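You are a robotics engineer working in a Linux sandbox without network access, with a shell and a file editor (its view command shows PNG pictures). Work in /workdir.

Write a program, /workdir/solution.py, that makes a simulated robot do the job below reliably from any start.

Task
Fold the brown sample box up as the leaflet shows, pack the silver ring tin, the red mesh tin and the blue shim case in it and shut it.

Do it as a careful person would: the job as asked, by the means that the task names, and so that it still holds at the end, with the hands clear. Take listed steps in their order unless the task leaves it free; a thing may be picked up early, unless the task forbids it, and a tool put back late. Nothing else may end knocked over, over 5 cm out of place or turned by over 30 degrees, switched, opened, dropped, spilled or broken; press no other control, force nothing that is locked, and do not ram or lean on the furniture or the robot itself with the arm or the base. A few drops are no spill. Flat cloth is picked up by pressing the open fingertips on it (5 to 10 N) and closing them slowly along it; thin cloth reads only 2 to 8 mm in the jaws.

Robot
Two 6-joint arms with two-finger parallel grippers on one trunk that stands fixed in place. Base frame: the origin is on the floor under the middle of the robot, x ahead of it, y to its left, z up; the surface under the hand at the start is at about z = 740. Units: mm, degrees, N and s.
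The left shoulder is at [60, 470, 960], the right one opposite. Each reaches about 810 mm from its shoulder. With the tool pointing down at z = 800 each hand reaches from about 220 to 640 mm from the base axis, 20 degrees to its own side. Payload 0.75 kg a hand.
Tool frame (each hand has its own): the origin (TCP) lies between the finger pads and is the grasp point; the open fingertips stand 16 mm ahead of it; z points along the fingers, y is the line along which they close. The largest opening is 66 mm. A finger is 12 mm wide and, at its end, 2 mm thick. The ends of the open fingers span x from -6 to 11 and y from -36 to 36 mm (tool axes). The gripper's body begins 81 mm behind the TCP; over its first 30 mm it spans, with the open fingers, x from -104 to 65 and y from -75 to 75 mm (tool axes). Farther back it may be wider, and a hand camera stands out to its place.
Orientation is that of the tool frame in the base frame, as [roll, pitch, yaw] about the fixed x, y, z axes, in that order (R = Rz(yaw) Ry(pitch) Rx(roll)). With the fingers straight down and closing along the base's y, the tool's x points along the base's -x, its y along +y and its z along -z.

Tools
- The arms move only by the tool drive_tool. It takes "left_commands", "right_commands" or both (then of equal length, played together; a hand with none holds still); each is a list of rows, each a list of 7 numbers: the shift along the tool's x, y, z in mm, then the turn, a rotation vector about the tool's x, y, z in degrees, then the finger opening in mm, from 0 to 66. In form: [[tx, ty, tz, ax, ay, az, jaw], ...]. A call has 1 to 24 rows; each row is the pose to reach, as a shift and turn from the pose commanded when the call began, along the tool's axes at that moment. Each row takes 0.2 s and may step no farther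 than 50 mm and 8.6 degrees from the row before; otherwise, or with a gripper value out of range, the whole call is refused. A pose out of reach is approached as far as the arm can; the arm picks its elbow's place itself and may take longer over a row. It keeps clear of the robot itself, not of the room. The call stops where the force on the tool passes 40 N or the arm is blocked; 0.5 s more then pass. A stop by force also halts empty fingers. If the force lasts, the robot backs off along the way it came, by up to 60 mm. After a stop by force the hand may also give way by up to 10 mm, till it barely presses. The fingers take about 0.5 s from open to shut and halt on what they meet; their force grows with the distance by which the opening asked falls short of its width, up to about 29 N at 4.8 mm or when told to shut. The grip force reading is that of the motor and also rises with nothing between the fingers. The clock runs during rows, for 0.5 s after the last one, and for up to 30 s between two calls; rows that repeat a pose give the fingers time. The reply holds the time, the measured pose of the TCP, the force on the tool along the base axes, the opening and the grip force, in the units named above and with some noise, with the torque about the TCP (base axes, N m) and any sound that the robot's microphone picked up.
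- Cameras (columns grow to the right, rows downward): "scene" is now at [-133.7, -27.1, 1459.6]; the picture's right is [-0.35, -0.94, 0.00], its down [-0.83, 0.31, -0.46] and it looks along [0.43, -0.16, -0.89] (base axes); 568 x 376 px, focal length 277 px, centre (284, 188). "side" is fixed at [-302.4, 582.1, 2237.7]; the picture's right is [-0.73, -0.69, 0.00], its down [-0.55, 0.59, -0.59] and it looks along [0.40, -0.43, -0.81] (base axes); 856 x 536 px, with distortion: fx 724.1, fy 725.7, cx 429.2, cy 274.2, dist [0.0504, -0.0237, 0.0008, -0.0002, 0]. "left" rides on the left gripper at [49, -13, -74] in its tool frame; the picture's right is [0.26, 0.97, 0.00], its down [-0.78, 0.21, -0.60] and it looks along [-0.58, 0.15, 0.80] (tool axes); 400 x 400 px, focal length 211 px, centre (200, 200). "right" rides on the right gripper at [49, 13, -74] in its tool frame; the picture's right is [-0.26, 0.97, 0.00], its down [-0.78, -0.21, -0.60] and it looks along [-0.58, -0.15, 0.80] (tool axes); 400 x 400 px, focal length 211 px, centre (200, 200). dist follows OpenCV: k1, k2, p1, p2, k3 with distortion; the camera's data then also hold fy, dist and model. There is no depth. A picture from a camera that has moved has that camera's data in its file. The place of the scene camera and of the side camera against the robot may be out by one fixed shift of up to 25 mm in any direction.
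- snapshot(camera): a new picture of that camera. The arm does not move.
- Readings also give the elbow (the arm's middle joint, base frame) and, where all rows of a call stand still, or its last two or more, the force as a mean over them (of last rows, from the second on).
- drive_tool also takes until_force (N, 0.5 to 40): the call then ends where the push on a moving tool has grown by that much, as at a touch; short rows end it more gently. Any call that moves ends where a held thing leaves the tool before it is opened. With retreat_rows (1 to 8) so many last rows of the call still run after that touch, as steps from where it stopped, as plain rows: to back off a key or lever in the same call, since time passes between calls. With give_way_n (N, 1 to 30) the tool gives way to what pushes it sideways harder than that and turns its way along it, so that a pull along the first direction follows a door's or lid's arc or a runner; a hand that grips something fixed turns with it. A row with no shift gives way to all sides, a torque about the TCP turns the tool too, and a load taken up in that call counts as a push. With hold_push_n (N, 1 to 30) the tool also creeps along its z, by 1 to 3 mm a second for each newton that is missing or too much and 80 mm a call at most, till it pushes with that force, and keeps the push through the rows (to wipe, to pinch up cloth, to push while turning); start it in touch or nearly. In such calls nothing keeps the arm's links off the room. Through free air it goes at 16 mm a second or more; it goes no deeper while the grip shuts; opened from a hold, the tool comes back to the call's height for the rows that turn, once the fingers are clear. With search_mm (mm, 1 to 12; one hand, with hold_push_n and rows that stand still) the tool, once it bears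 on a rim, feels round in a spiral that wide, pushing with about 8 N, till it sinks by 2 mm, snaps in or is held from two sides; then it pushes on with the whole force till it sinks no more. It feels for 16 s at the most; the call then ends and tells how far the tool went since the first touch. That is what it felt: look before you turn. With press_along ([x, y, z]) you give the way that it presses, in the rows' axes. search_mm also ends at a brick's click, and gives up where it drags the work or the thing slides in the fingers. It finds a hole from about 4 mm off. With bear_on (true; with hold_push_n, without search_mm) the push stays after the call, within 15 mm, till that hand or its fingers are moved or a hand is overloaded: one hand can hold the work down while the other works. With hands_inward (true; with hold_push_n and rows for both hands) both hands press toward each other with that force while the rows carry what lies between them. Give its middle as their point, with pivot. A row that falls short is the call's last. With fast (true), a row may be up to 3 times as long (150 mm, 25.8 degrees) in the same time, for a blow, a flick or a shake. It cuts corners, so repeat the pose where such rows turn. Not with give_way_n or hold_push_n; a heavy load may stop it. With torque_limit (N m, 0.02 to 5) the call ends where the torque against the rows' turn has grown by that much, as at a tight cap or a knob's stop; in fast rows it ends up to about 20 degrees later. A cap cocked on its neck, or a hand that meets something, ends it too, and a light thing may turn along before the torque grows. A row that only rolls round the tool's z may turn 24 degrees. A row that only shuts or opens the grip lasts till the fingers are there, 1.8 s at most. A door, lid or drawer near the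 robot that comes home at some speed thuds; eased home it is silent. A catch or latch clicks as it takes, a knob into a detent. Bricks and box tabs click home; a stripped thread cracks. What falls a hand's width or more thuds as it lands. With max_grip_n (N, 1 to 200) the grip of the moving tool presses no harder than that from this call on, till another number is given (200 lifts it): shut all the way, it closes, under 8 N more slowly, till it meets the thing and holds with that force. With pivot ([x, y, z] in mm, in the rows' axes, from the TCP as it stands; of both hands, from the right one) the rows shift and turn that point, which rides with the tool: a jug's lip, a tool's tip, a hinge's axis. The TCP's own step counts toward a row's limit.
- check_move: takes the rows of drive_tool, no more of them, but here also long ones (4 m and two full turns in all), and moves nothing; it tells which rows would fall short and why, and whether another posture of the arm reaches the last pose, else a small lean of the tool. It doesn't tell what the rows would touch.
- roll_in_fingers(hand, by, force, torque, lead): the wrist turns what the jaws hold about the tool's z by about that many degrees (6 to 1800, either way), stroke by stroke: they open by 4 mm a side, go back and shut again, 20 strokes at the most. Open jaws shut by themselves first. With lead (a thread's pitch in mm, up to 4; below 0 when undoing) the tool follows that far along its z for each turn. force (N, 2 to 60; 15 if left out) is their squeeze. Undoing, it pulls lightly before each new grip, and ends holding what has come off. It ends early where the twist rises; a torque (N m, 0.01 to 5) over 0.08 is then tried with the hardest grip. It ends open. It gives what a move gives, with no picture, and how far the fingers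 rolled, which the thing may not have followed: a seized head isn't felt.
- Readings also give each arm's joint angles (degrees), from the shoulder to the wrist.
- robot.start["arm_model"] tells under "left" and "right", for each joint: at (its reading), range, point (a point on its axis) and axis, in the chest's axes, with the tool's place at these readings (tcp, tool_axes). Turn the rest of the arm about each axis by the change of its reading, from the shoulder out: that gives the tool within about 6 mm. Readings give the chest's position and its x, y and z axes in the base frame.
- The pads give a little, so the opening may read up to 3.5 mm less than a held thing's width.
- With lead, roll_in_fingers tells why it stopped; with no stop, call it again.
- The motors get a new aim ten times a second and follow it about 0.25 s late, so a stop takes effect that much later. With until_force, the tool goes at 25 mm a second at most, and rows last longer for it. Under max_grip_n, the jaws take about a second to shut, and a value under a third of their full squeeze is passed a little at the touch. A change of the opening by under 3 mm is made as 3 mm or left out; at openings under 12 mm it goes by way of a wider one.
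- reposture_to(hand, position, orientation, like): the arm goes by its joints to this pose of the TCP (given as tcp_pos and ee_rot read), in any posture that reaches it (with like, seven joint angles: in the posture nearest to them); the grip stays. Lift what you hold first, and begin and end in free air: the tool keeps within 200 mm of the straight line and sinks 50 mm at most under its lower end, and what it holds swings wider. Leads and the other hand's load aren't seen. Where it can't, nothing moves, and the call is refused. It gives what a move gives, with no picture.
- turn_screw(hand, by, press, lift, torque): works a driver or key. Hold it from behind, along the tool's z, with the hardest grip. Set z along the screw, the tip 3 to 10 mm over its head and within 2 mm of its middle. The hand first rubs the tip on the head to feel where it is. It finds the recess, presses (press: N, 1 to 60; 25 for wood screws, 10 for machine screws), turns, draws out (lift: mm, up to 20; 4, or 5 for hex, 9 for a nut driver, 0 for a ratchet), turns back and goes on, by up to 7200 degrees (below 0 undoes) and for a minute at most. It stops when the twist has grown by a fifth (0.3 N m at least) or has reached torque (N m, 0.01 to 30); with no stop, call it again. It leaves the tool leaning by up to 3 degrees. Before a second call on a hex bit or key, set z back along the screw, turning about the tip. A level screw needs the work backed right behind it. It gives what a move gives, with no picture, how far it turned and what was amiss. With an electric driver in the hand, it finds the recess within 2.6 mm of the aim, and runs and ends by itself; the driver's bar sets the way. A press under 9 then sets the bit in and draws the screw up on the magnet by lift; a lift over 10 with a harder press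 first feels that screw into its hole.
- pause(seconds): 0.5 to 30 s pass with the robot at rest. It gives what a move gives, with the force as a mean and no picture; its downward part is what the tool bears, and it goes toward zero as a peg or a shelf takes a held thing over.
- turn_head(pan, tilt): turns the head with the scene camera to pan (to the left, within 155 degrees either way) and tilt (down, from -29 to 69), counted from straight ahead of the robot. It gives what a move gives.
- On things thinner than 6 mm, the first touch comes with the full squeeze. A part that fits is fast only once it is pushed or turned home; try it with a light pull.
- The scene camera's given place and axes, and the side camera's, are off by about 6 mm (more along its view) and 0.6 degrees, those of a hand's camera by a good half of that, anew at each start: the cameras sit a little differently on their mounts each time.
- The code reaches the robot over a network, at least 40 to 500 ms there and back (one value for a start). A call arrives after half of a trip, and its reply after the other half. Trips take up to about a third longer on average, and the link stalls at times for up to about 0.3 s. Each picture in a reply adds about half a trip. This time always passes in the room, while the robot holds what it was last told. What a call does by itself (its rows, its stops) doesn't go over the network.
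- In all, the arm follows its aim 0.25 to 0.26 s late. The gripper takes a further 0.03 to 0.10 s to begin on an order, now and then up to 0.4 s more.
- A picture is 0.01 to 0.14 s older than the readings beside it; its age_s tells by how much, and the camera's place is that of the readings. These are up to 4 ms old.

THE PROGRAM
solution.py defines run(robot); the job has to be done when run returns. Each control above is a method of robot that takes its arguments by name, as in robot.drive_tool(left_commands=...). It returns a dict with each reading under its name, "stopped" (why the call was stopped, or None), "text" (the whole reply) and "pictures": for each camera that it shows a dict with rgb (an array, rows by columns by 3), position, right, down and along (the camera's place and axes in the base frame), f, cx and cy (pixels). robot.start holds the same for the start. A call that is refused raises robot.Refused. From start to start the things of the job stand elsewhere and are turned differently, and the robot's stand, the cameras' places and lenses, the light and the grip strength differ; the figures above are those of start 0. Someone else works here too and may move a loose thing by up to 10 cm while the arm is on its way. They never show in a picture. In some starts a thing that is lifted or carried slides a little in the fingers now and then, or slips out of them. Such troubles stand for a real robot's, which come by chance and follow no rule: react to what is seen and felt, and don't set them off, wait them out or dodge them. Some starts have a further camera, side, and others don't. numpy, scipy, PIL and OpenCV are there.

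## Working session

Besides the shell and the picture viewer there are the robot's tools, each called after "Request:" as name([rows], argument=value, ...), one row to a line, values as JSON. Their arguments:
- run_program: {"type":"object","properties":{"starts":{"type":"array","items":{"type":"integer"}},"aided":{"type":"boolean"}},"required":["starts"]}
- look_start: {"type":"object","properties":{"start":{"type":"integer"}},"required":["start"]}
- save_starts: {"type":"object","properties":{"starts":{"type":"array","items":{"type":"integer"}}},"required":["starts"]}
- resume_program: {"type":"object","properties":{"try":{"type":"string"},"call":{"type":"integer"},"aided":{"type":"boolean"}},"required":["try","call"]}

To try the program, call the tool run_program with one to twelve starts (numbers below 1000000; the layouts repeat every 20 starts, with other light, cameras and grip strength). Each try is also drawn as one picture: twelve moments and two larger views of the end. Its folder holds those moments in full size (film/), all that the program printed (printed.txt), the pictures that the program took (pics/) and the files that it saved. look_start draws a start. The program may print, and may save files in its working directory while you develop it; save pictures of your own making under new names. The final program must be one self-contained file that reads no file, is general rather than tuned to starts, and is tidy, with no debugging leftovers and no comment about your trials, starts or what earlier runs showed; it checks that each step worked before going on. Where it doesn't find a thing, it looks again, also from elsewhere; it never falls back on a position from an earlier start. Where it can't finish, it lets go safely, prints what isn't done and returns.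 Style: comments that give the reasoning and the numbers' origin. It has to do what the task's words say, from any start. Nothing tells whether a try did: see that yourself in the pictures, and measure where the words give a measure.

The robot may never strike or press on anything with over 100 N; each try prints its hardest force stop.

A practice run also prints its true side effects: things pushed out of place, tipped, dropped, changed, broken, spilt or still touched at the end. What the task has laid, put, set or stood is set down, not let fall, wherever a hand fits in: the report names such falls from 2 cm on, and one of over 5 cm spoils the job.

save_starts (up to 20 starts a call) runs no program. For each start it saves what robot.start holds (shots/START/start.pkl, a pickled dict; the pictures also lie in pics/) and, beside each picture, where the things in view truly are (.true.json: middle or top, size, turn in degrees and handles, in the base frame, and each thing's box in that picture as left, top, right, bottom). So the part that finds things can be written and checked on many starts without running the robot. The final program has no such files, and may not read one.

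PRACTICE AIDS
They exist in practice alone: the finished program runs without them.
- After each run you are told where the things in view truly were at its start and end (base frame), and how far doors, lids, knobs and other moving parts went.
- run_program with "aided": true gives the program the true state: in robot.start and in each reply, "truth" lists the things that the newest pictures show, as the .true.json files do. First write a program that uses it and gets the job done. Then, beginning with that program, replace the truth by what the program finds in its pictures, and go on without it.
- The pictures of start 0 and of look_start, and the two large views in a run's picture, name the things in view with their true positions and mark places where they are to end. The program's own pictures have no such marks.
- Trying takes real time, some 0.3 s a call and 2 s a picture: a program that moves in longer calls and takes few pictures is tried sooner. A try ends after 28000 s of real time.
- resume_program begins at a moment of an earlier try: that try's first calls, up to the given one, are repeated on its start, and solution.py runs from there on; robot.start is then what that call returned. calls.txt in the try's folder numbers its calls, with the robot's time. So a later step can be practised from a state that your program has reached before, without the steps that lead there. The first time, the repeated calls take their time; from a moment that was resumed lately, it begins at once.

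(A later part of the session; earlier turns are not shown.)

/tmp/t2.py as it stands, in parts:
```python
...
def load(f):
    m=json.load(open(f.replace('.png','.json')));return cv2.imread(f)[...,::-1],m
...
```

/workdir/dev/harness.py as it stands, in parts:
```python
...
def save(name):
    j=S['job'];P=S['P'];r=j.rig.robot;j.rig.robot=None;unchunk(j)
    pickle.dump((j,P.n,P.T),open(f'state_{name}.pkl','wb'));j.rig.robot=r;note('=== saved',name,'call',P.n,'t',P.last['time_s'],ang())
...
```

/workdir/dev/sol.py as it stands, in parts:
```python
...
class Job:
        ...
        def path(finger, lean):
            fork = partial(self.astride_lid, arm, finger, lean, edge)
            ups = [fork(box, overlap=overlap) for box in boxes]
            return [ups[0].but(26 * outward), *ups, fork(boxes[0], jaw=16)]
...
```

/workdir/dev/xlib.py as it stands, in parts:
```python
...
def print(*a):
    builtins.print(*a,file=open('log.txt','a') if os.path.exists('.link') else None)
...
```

View /workdir/dev/ends_081.png

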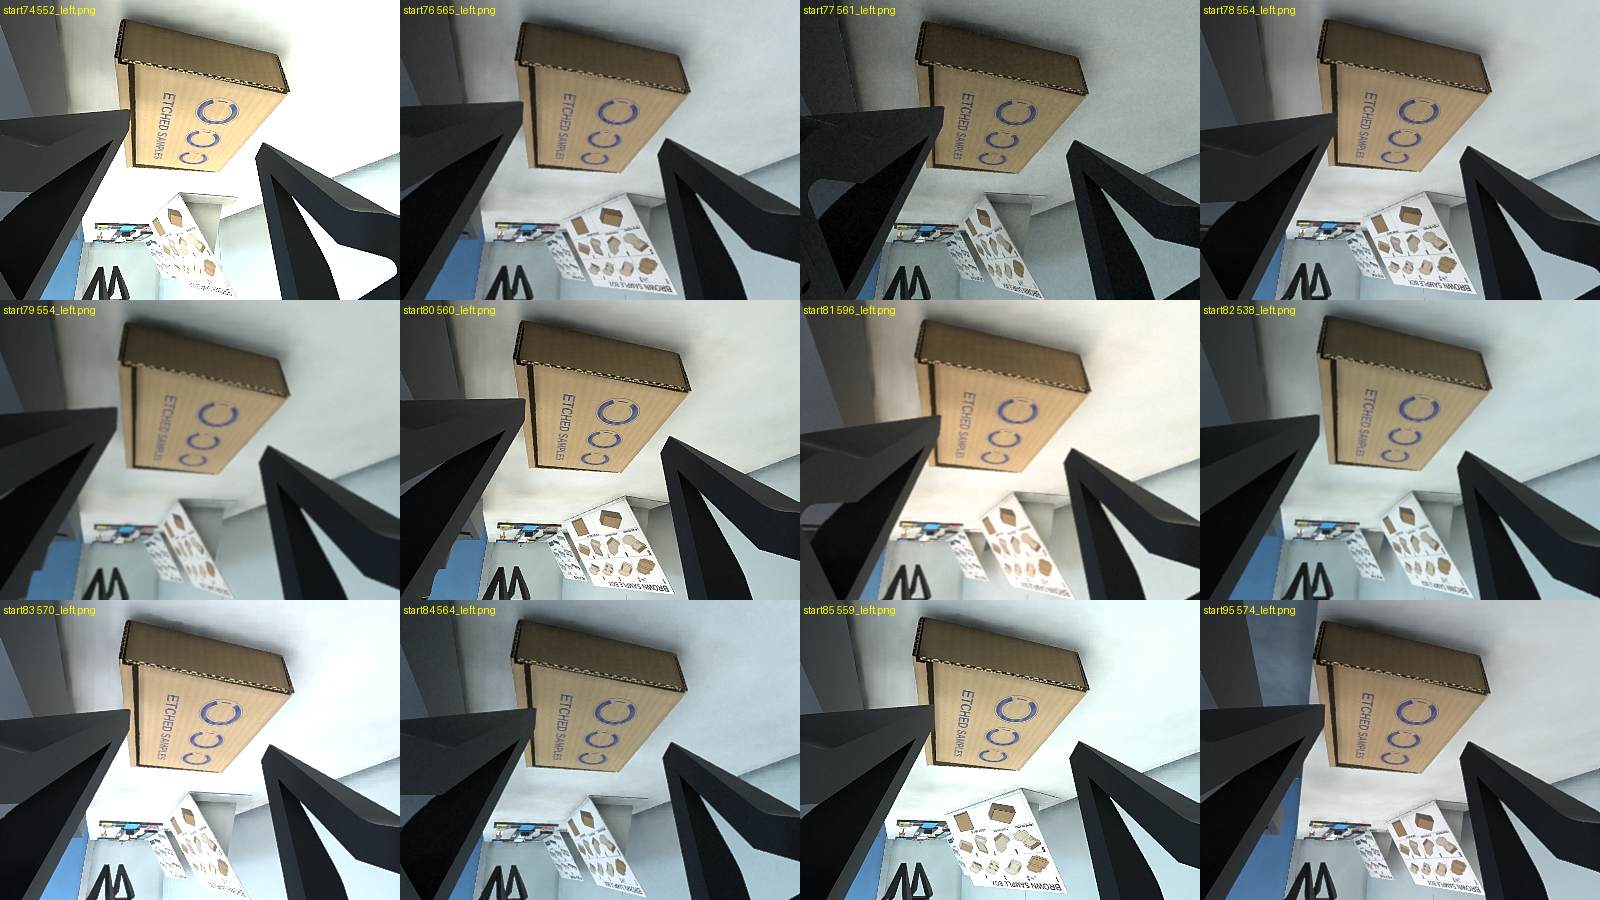

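View /workdir/dev/scenes_081.png

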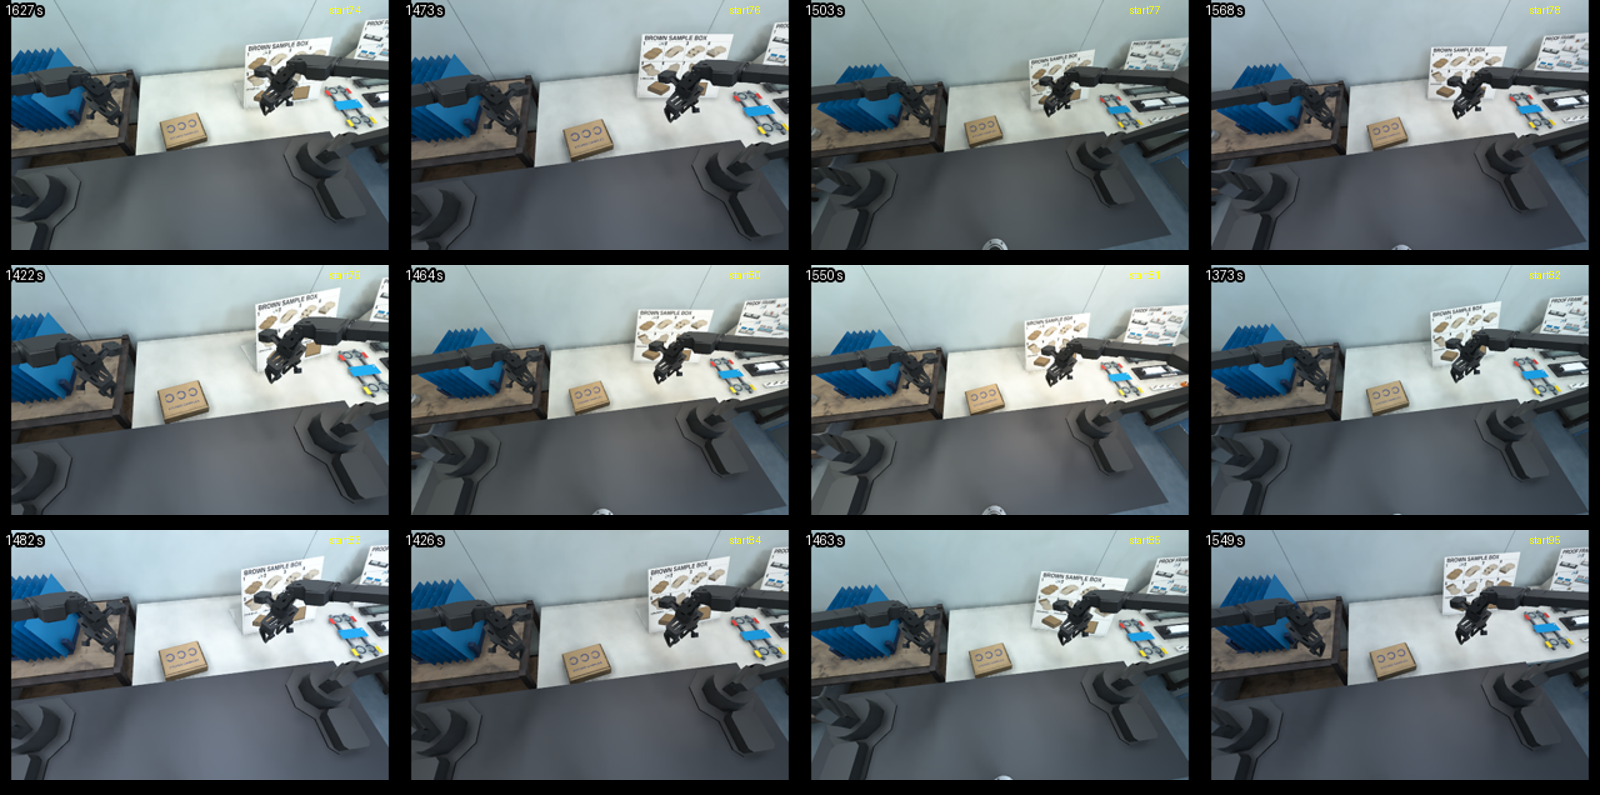

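```bash
cd /workdir && sed -n 184,247p src/62_items.py; ls runs/081_start81/pics | tail -6; cat runs/081_start81/pics/$(ls runs/081_start81/pics | grep json | tail -1) | head -c 600
```

```text
            note("after", set_down, item.name, place - goal, score)
            if score > SEEN:
                item.place = place
                if set_down and np.hypot(*(place - goal)[:2]) < tolerance:
                    return
            else:
                self.go_home(arm)
                self.survey([item])
        raise Trouble(f"the {item.name} could not be set in its place")

    def nudge(self, arm, item, planner):
        """An item that cannot be gripped where it lies is slid, under a fingertip, to the
        nearest place where it can."""
        start, kerbs = item.place, self.box.points(raised=item.floor > TABLE)
        things = cKDTree(np.vstack([self.obstacles(but=item), kerbs]))
        for distance, way in product((20, 45, 70, 100), map(level, range(0, 360, 30))):
            places = np.linspace(start, start + distance * way, 5)
            x, y, _ = places[-1] - self.left.aside * Y
            room = [clearance(things, item.points(place)) for place in places]
            on_bench = 230 < x < 600 and -450 < y < 180
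            if on_bench and min(room[1:]) > min(room[0], 5) and planner(places[-2]) and planner(places[-1]):
                break
        else:
            raise Trouble(f"there is no room to grip the {item.name}")
        tops = [vec(*place[:2], item.floor + THICK) for place in places]
        self.press(arm, self.pressing_pose(arm, [tops], (0, 15, 30, 40, 48)), 4)
        self.rig.move(arm, arm.aim.but(distance * way, force=1.5 * way - 4 * Z), step=8)
        self.lift_off(arm)
        item.place = places[-1]
        self.travel(arm, self.good_view(arm, item.centre(), 170))

    def clear_bench(self):
        """Set aside the items that lie where the box or the hands round it have to go."""
        self.survey(self.items)
        flat, tray = self.box, self.box.but(**TRAY, **{"left back ear": 90, "right back ear": 90})
        route = [flat.place, *map(self.station, ("sides", "front", "flap", "lid"))]
        swept = np.vstack([box.but(place).points() for box, a, b in zip((flat, flat, tray, tray), route, route[1:])
                           for place in np.linspace(a, b, 6)[1:]])
        # Ahead of (285, -270) an item is under the hands as they work round the box.
        waiting = [item for item in self.items if gap(swept, item.points()) < 25
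                   or (item.place[:2] > self.on_bench(vec(285, -270, 0))[:2]).all()]
        while waiting:
            moves = []
            for item in waiting:
                arm, taken = self.nearer_arm(item.place), np.vstack([self.obstacles(but=item), flat.points()])
                sidings = self.on_bench(LEFT_SIDINGS) if arm is self.left else RIGHT_SIDINGS
                moves += [(rank, item, spot) for rank, spot in enumerate(sidings if item.round else sidings[::-1])
                          if gap(taken, item.points(spot)) > 14 and self.planner(arm, item, spot, TABLE)]
            if not moves:
                raise Trouble(f"there is no room to set the {waiting[0].name} aside")
            _, item, spot = min(moves, key=lambda move: move[0])
            self.shift_item(item, spot, TABLE, 15)
            waiting.remove(item)
        for arm in self.rig.arms:
            self.go_home(arm)

    def pack(self, item):
        """Set an item in its berth, the box having been looked at anew."""
        if item.place is None:
            self.survey([item])
        self.go_home(self.other(self.nearer_arm(item.place)))
        self.measure(self.nearer_arm(item.place), {}, 10, 0, 240, 0)
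        self.shift_item(item, vec(*self.box.point(*item.berth)[:2], self.box.yaw), TABLE + CARD, 6)

561_left.json
561_left.png
594_left.json
594_left.png
596_left.json
596_left.png
{"position": [221.5, 185.3, 915.4], "right": [0.8866, 0.4625, 0.0074], "down": [0.1814, -0.3622, 0.9143], "along": [0.4255, -0.8093, -0.4049], "f": 211.0, "cx": 200.0, "cy": 200.0, "age_s": 0.039}
```

```bash
cd /workdir && python3 - <<'E'
import glob,json,numpy as np,re,pickle,os
def seq(d):
    out=[]
    for f in sorted(glob.glob(d+'/pics/*.json')):
        b=os.path.basename(f)
        if 'true' in b: continue
        n,c=b[:-5].split('_')[:2]
        j=json.load(open(f))
        out.append((int(n),c,np.array(j['position']),np.array(j['along'])))
    return out
# which functions take the pictures in a logged run with a known slip, for comparison
for f in sorted(glob.glob('runs/080_start68/snap*.pkl'))[-24:]:
    import sys; sys.path.insert(0,'dev'); import sol
    s=pickle.load(open(f,'rb')); print(s['n'],s['cam'],s['tag'],np.round(s['shot']['position']).astype(int),end=' | ')
print()
for d in sorted(glob.glob('runs/081_*')):
    s=[x for x in seq(d) if x[0]>0]
    print(d[-2:],' '.join(f"{c[0].upper()}({p[0]:.0f},{p[1]:.0f},{p[2]:.0f})" for n,c,p,a in s[-18:-3]))
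E
```

```text
336 left look_from<measure [288 116 909] | 352 left look_from<measure [328  97 923] | 365 left look_from<measure [428  78 927] | 368 right look_from<find_box [ 309 -211  983] | 375 right look_from<find_box [316 -57 986] | 391 right look_from<measure [ 466 -116  938] | 393 right look_from<find_box [313 -54 983] | 408 left look_from<measure [350  71 985] | 410 left look_from<measure [292  64 982] | 413 left take<shift_item [237 148 897] | 427 left shift_item<pack [266  50 912] | 430 right look_from<measure [297 -51 995] | 432 right take<shift_item [ 222 -368  897] | 445 right shift_item<pack [288 -57 917] | 448 left look_from<measure [292  65 984] | 450 left take<shift_item [312 208 882] | 459 left shift_item<pack [313  47 899] | 467 left take<shift_item [328  69 908] | 473 left take<shift_item [329  48 908] | 475 left take<shift_item [326  51 885] | 489 left shift_item<pack [313  48 898] | 491 left look_from<measure [353  78 981] | 523 left look_from<find_box [282  64 974] | 525 left look_from<measure [227 199 908] | 
74 L(427,80,930) R(311,-210,990) R(313,-55,991) R(462,-116,942) R(311,-52,988) L(351,72,990) L(292,62,986) L(239,151,894) L(267,53,912) R(291,-53,1002) R(288,-397,896) R(286,-54,911) L(292,64,990) L(312,229,873) L(315,61,890)
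76 R(312,-69,982) R(461,-129,932) R(309,-65,979) L(352,60,999) L(292,51,989) L(231,152,894) L(232,151,911) L(230,155,892) L(271,37,909) R(288,-64,992) R(233,-375,890) R(283,-67,906) L(291,51,994) L(321,206,873) L(320,47,888)
77 L(431,74,923) R(312,-212,980) R(320,-54,983) R(473,-119,934) R(318,-49,979) L(357,64,985) L(294,55,983) L(241,144,891) L(265,44,907) R(299,-49,992) R(287,-391,861) R(312,-124,878) L(294,56,984) L(315,204,880) L(315,38,897)
78 R(309,-222,984) R(314,-68,986) R(464,-131,934) R(311,-64,984) L(348,61,990) L(290,55,985) L(246,137,894) L(283,165,849) L(350,-2,863) R(291,-61,998) R(269,-381,895) R(287,-64,911) L(288,51,988) L(312,203,880) L(311,38,898)
79 L(420,76,937) R(300,-221,980) R(309,-65,980) R(457,-126,926) R(304,-58,979) L(348,70,1000) L(286,66,998) L(238,145,894) L(270,49,912) R(287,-54,992) R(252,-362,892) R(285,-56,911) L(290,62,1002) L(316,212,874) L(316,59,889)
80 R(316,-224,981) R(318,-69,983) R(469,-132,928) R(317,-65,980) L(346,64,993) L(287,54,990) L(227,160,891) L(284,189,848) L(361,7,866) R(298,-66,993) R(286,-357,897) R(290,-63,913) L(287,58,991) L(316,199,881) L(316,34,896)
81 L(404,35,930) R(305,-231,987) R(314,-72,990) R(462,-134,940) R(310,-67,987) L(351,56,989) L(290,49,986) L(239,134,894) L(261,37,912) R(289,-65,999) R(253,-369,898) R(283,-67,915) L(290,50,989) L(309,197,882) L(309,35,896)
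82 R(317,-223,983) R(317,-69,982) R(468,-128,933) R(311,-68,978) L(352,52,1002) L(291,43,996) L(233,148,891) L(269,30,906) R(293,-66,992) R(338,-400,906) R(390,-368,894) R(286,-69,908) L(292,43,999) L(321,192,880) L(318,26,895)
83 L(430,67,924) R(311,-222,982) R(312,-68,983) R(462,-130,930) R(306,-68,982) L(348,60,993) L(287,50,986) L(236,138,888) L(264,40,905) R(290,-62,995) R(320,-405,894) R(288,-64,911) L(290,51,992) L(318,196,882) L(312,32,894)
84 R(313,-77,991) R(465,-138,937) R(312,-70,987) L(346,60,1001) L(292,57,989) L(235,138,893) L(269,40,912) R(296,-67,1000) R(292,-398,894) R(293,-69,916) R(289,-74,902) R(290,-70,916) L(291,54,991) L(310,210,875) L(312,50,890)
85 R(459,-127,934) R(306,-62,984) L(355,66,1002) L(297,57,994) L(231,161,894) L(268,42,910) R(287,-61,997) R(234,-342,892) R(286,-60,907) L(297,57,997) L(320,200,883) L(321,201,900) L(247,197,994) L(432,136,882) L(356,-51,896)
95 L(412,69,912) R(316,-240,980) R(316,-96,982) R(469,-157,930) R(314,-93,980) L(332,57,978) L(293,14,994) L(228,80,886) L(256,11,902) R(295,-91,991) R(240,-419,889) R(285,-96,907) L(291,14,996) L(319,159,873) L(315,12,886)
```

```bash
cd /workdir && python3 - <<'E'
import glob,json,numpy as np,os
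from PIL import Image, ImageDraw
def seq(d):
    out=[]
    for f in sorted(glob.glob(d+'/pics/*.json')):
        b=os.path.basename(f)
        if 'true' in b: continue
        n,c=b[:-5].split('_')[:2]
        out.append((int(n),c,np.array(json.load(open(f))['position']),f[:-5]+'.png'))
    return [x for x in out if x[0]>0]
W=Image.new('RGB',(5*300,3*300))
for r,(s,a,b) in enumerate((('76',-13,-9),('84',-10,-6),('85',-8,-3))):
    for k,x in enumerate(seq('runs/081_start'+s)[a:b]):
        im=Image.open(x[3]).convert('RGB').resize((300,300)); ImageDraw.Draw(im).text((4,4),f"{s} {x[0]}",fill=(255,0,255)); W.paste(im,(k*300,r*300))
W.save('dev/regrips_081.png')
for d in sorted(glob.glob('runs/081_*')):
    s=[x for x in seq(d) if x[0]<150 and x[1]!='scene']
    print(d[-2:],' '.join(f"{c[0].upper()}{n}({p[0]:.0f},{p[1]:.0f},{p[2]:.0f})" for n,c,p,_ in s if p[2]<925 and n>45))
E
```

```text
74 L47(297,2,855) L50(448,4,861) L54(301,-75,918) L66(299,152,891) L81(215,173,908) L84(402,129,884) L99(316,210,901) R137(306,-256,900) R148(294,-240,899)
76 L50(434,1,882) L65(290,149,890) L81(221,161,908) L83(442,113,884) L98(320,193,898) R136(323,-250,914) R147(311,-233,916)
77 L51(407,-12,882) L70(234,119,886) L87(215,162,905) L96(467,102,898) L98(461,92,875) L112(316,217,887) R133(331,-242,917) R144(303,-245,897)
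78 L47(264,11,924) L52(361,27,911) L67(257,87,890) L84(216,158,906) L87(437,153,880) L101(314,200,898) R138(293,-261,895)
79 L49(286,40,857) L52(447,32,883) L68(293,73,890) L83(216,163,908) L92(458,163,912) L94(509,150,884) L108(316,201,900) R129(322,-247,914) R142(310,-229,911)
80 L49(406,16,899) L65(242,130,888) L79(214,154,904) L81(397,110,883) L97(316,197,898) R134(313,-267,892) R146(300,-254,892)
81 L50(379,50,910) L65(244,98,890) L80(213,146,906) R84(334,-305,885) R97(230,-383,903) L100(367,140,882) L117(312,194,900)
82 L49(400,-6,878) L65(212,50,894) L80(232,148,909) L82(340,92,879) L97(320,190,898) R120(328,-255,917) R133(319,-240,916) R142(331,-236,916)
83 L49(394,-6,897) L64(216,59,887) L80(230,158,906) L89(479,135,905) L91(503,138,873) L108(318,209,888) R143(308,-268,893)
84 L50(279,5,856) L53(427,-8,861) L69(248,57,893) L86(212,148,908) L89(335,106,884) L102(311,199,900) R139(305,-274,898)
85 L49(409,0,884) L65(284,67,891) L78(218,164,906) L80(370,95,883) L97(321,199,899) R134(305,-264,896) R147(292,-251,895)
95 L48(314,-96,925) L60(252,26,886) L78(222,116,904) L87(470,117,905) L89(492,114,875) L106(322,161,888) R127(328,-286,916) R140(317,-271,915) R149(330,-268,919)
```

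View /workdir/dev/regrips_081.png

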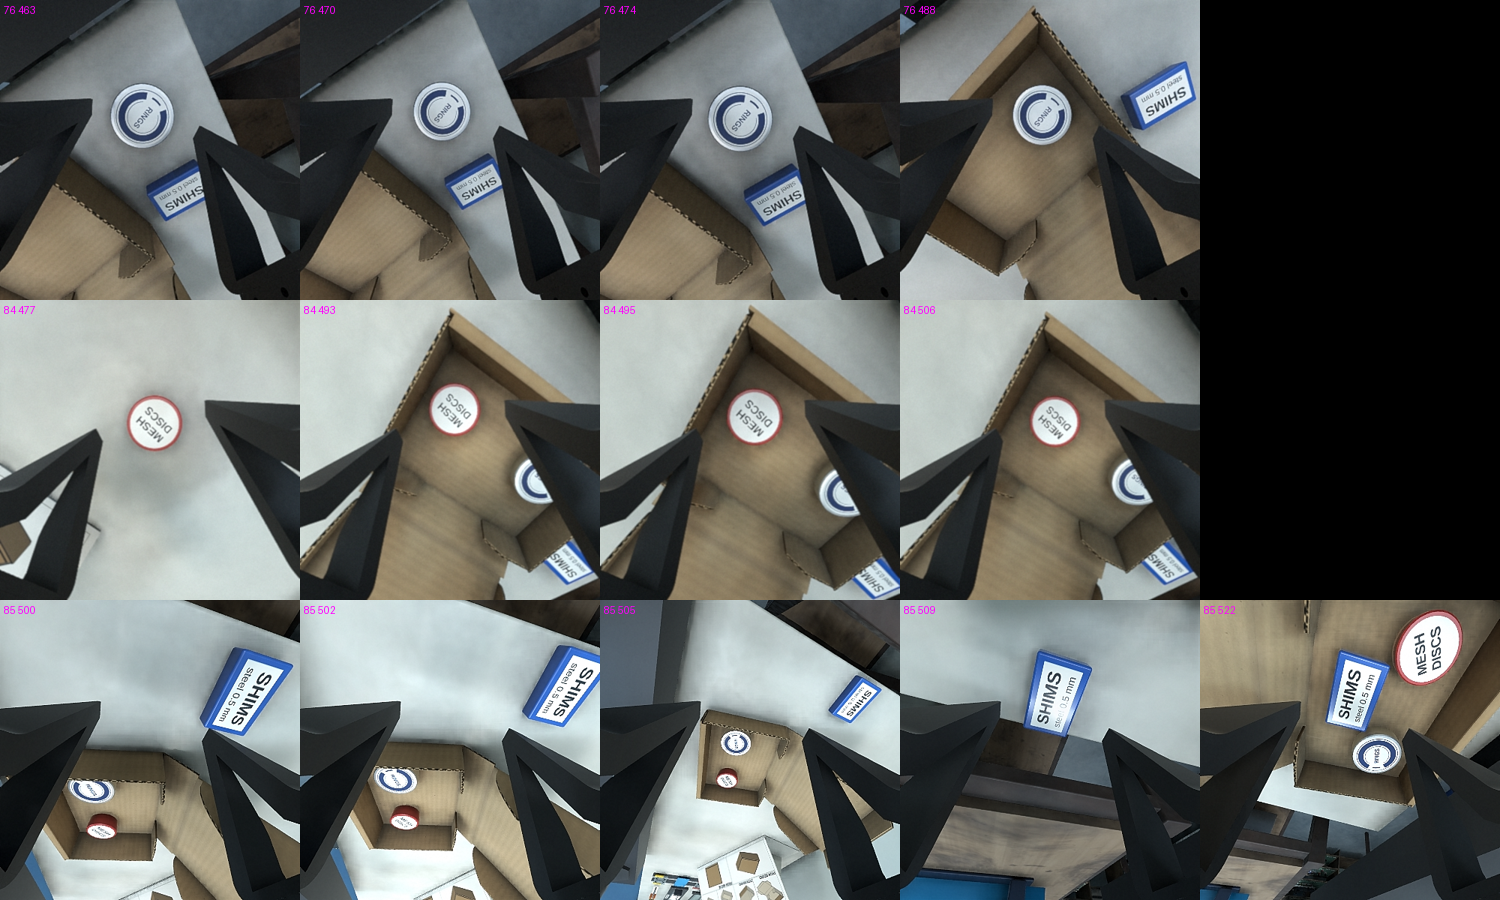

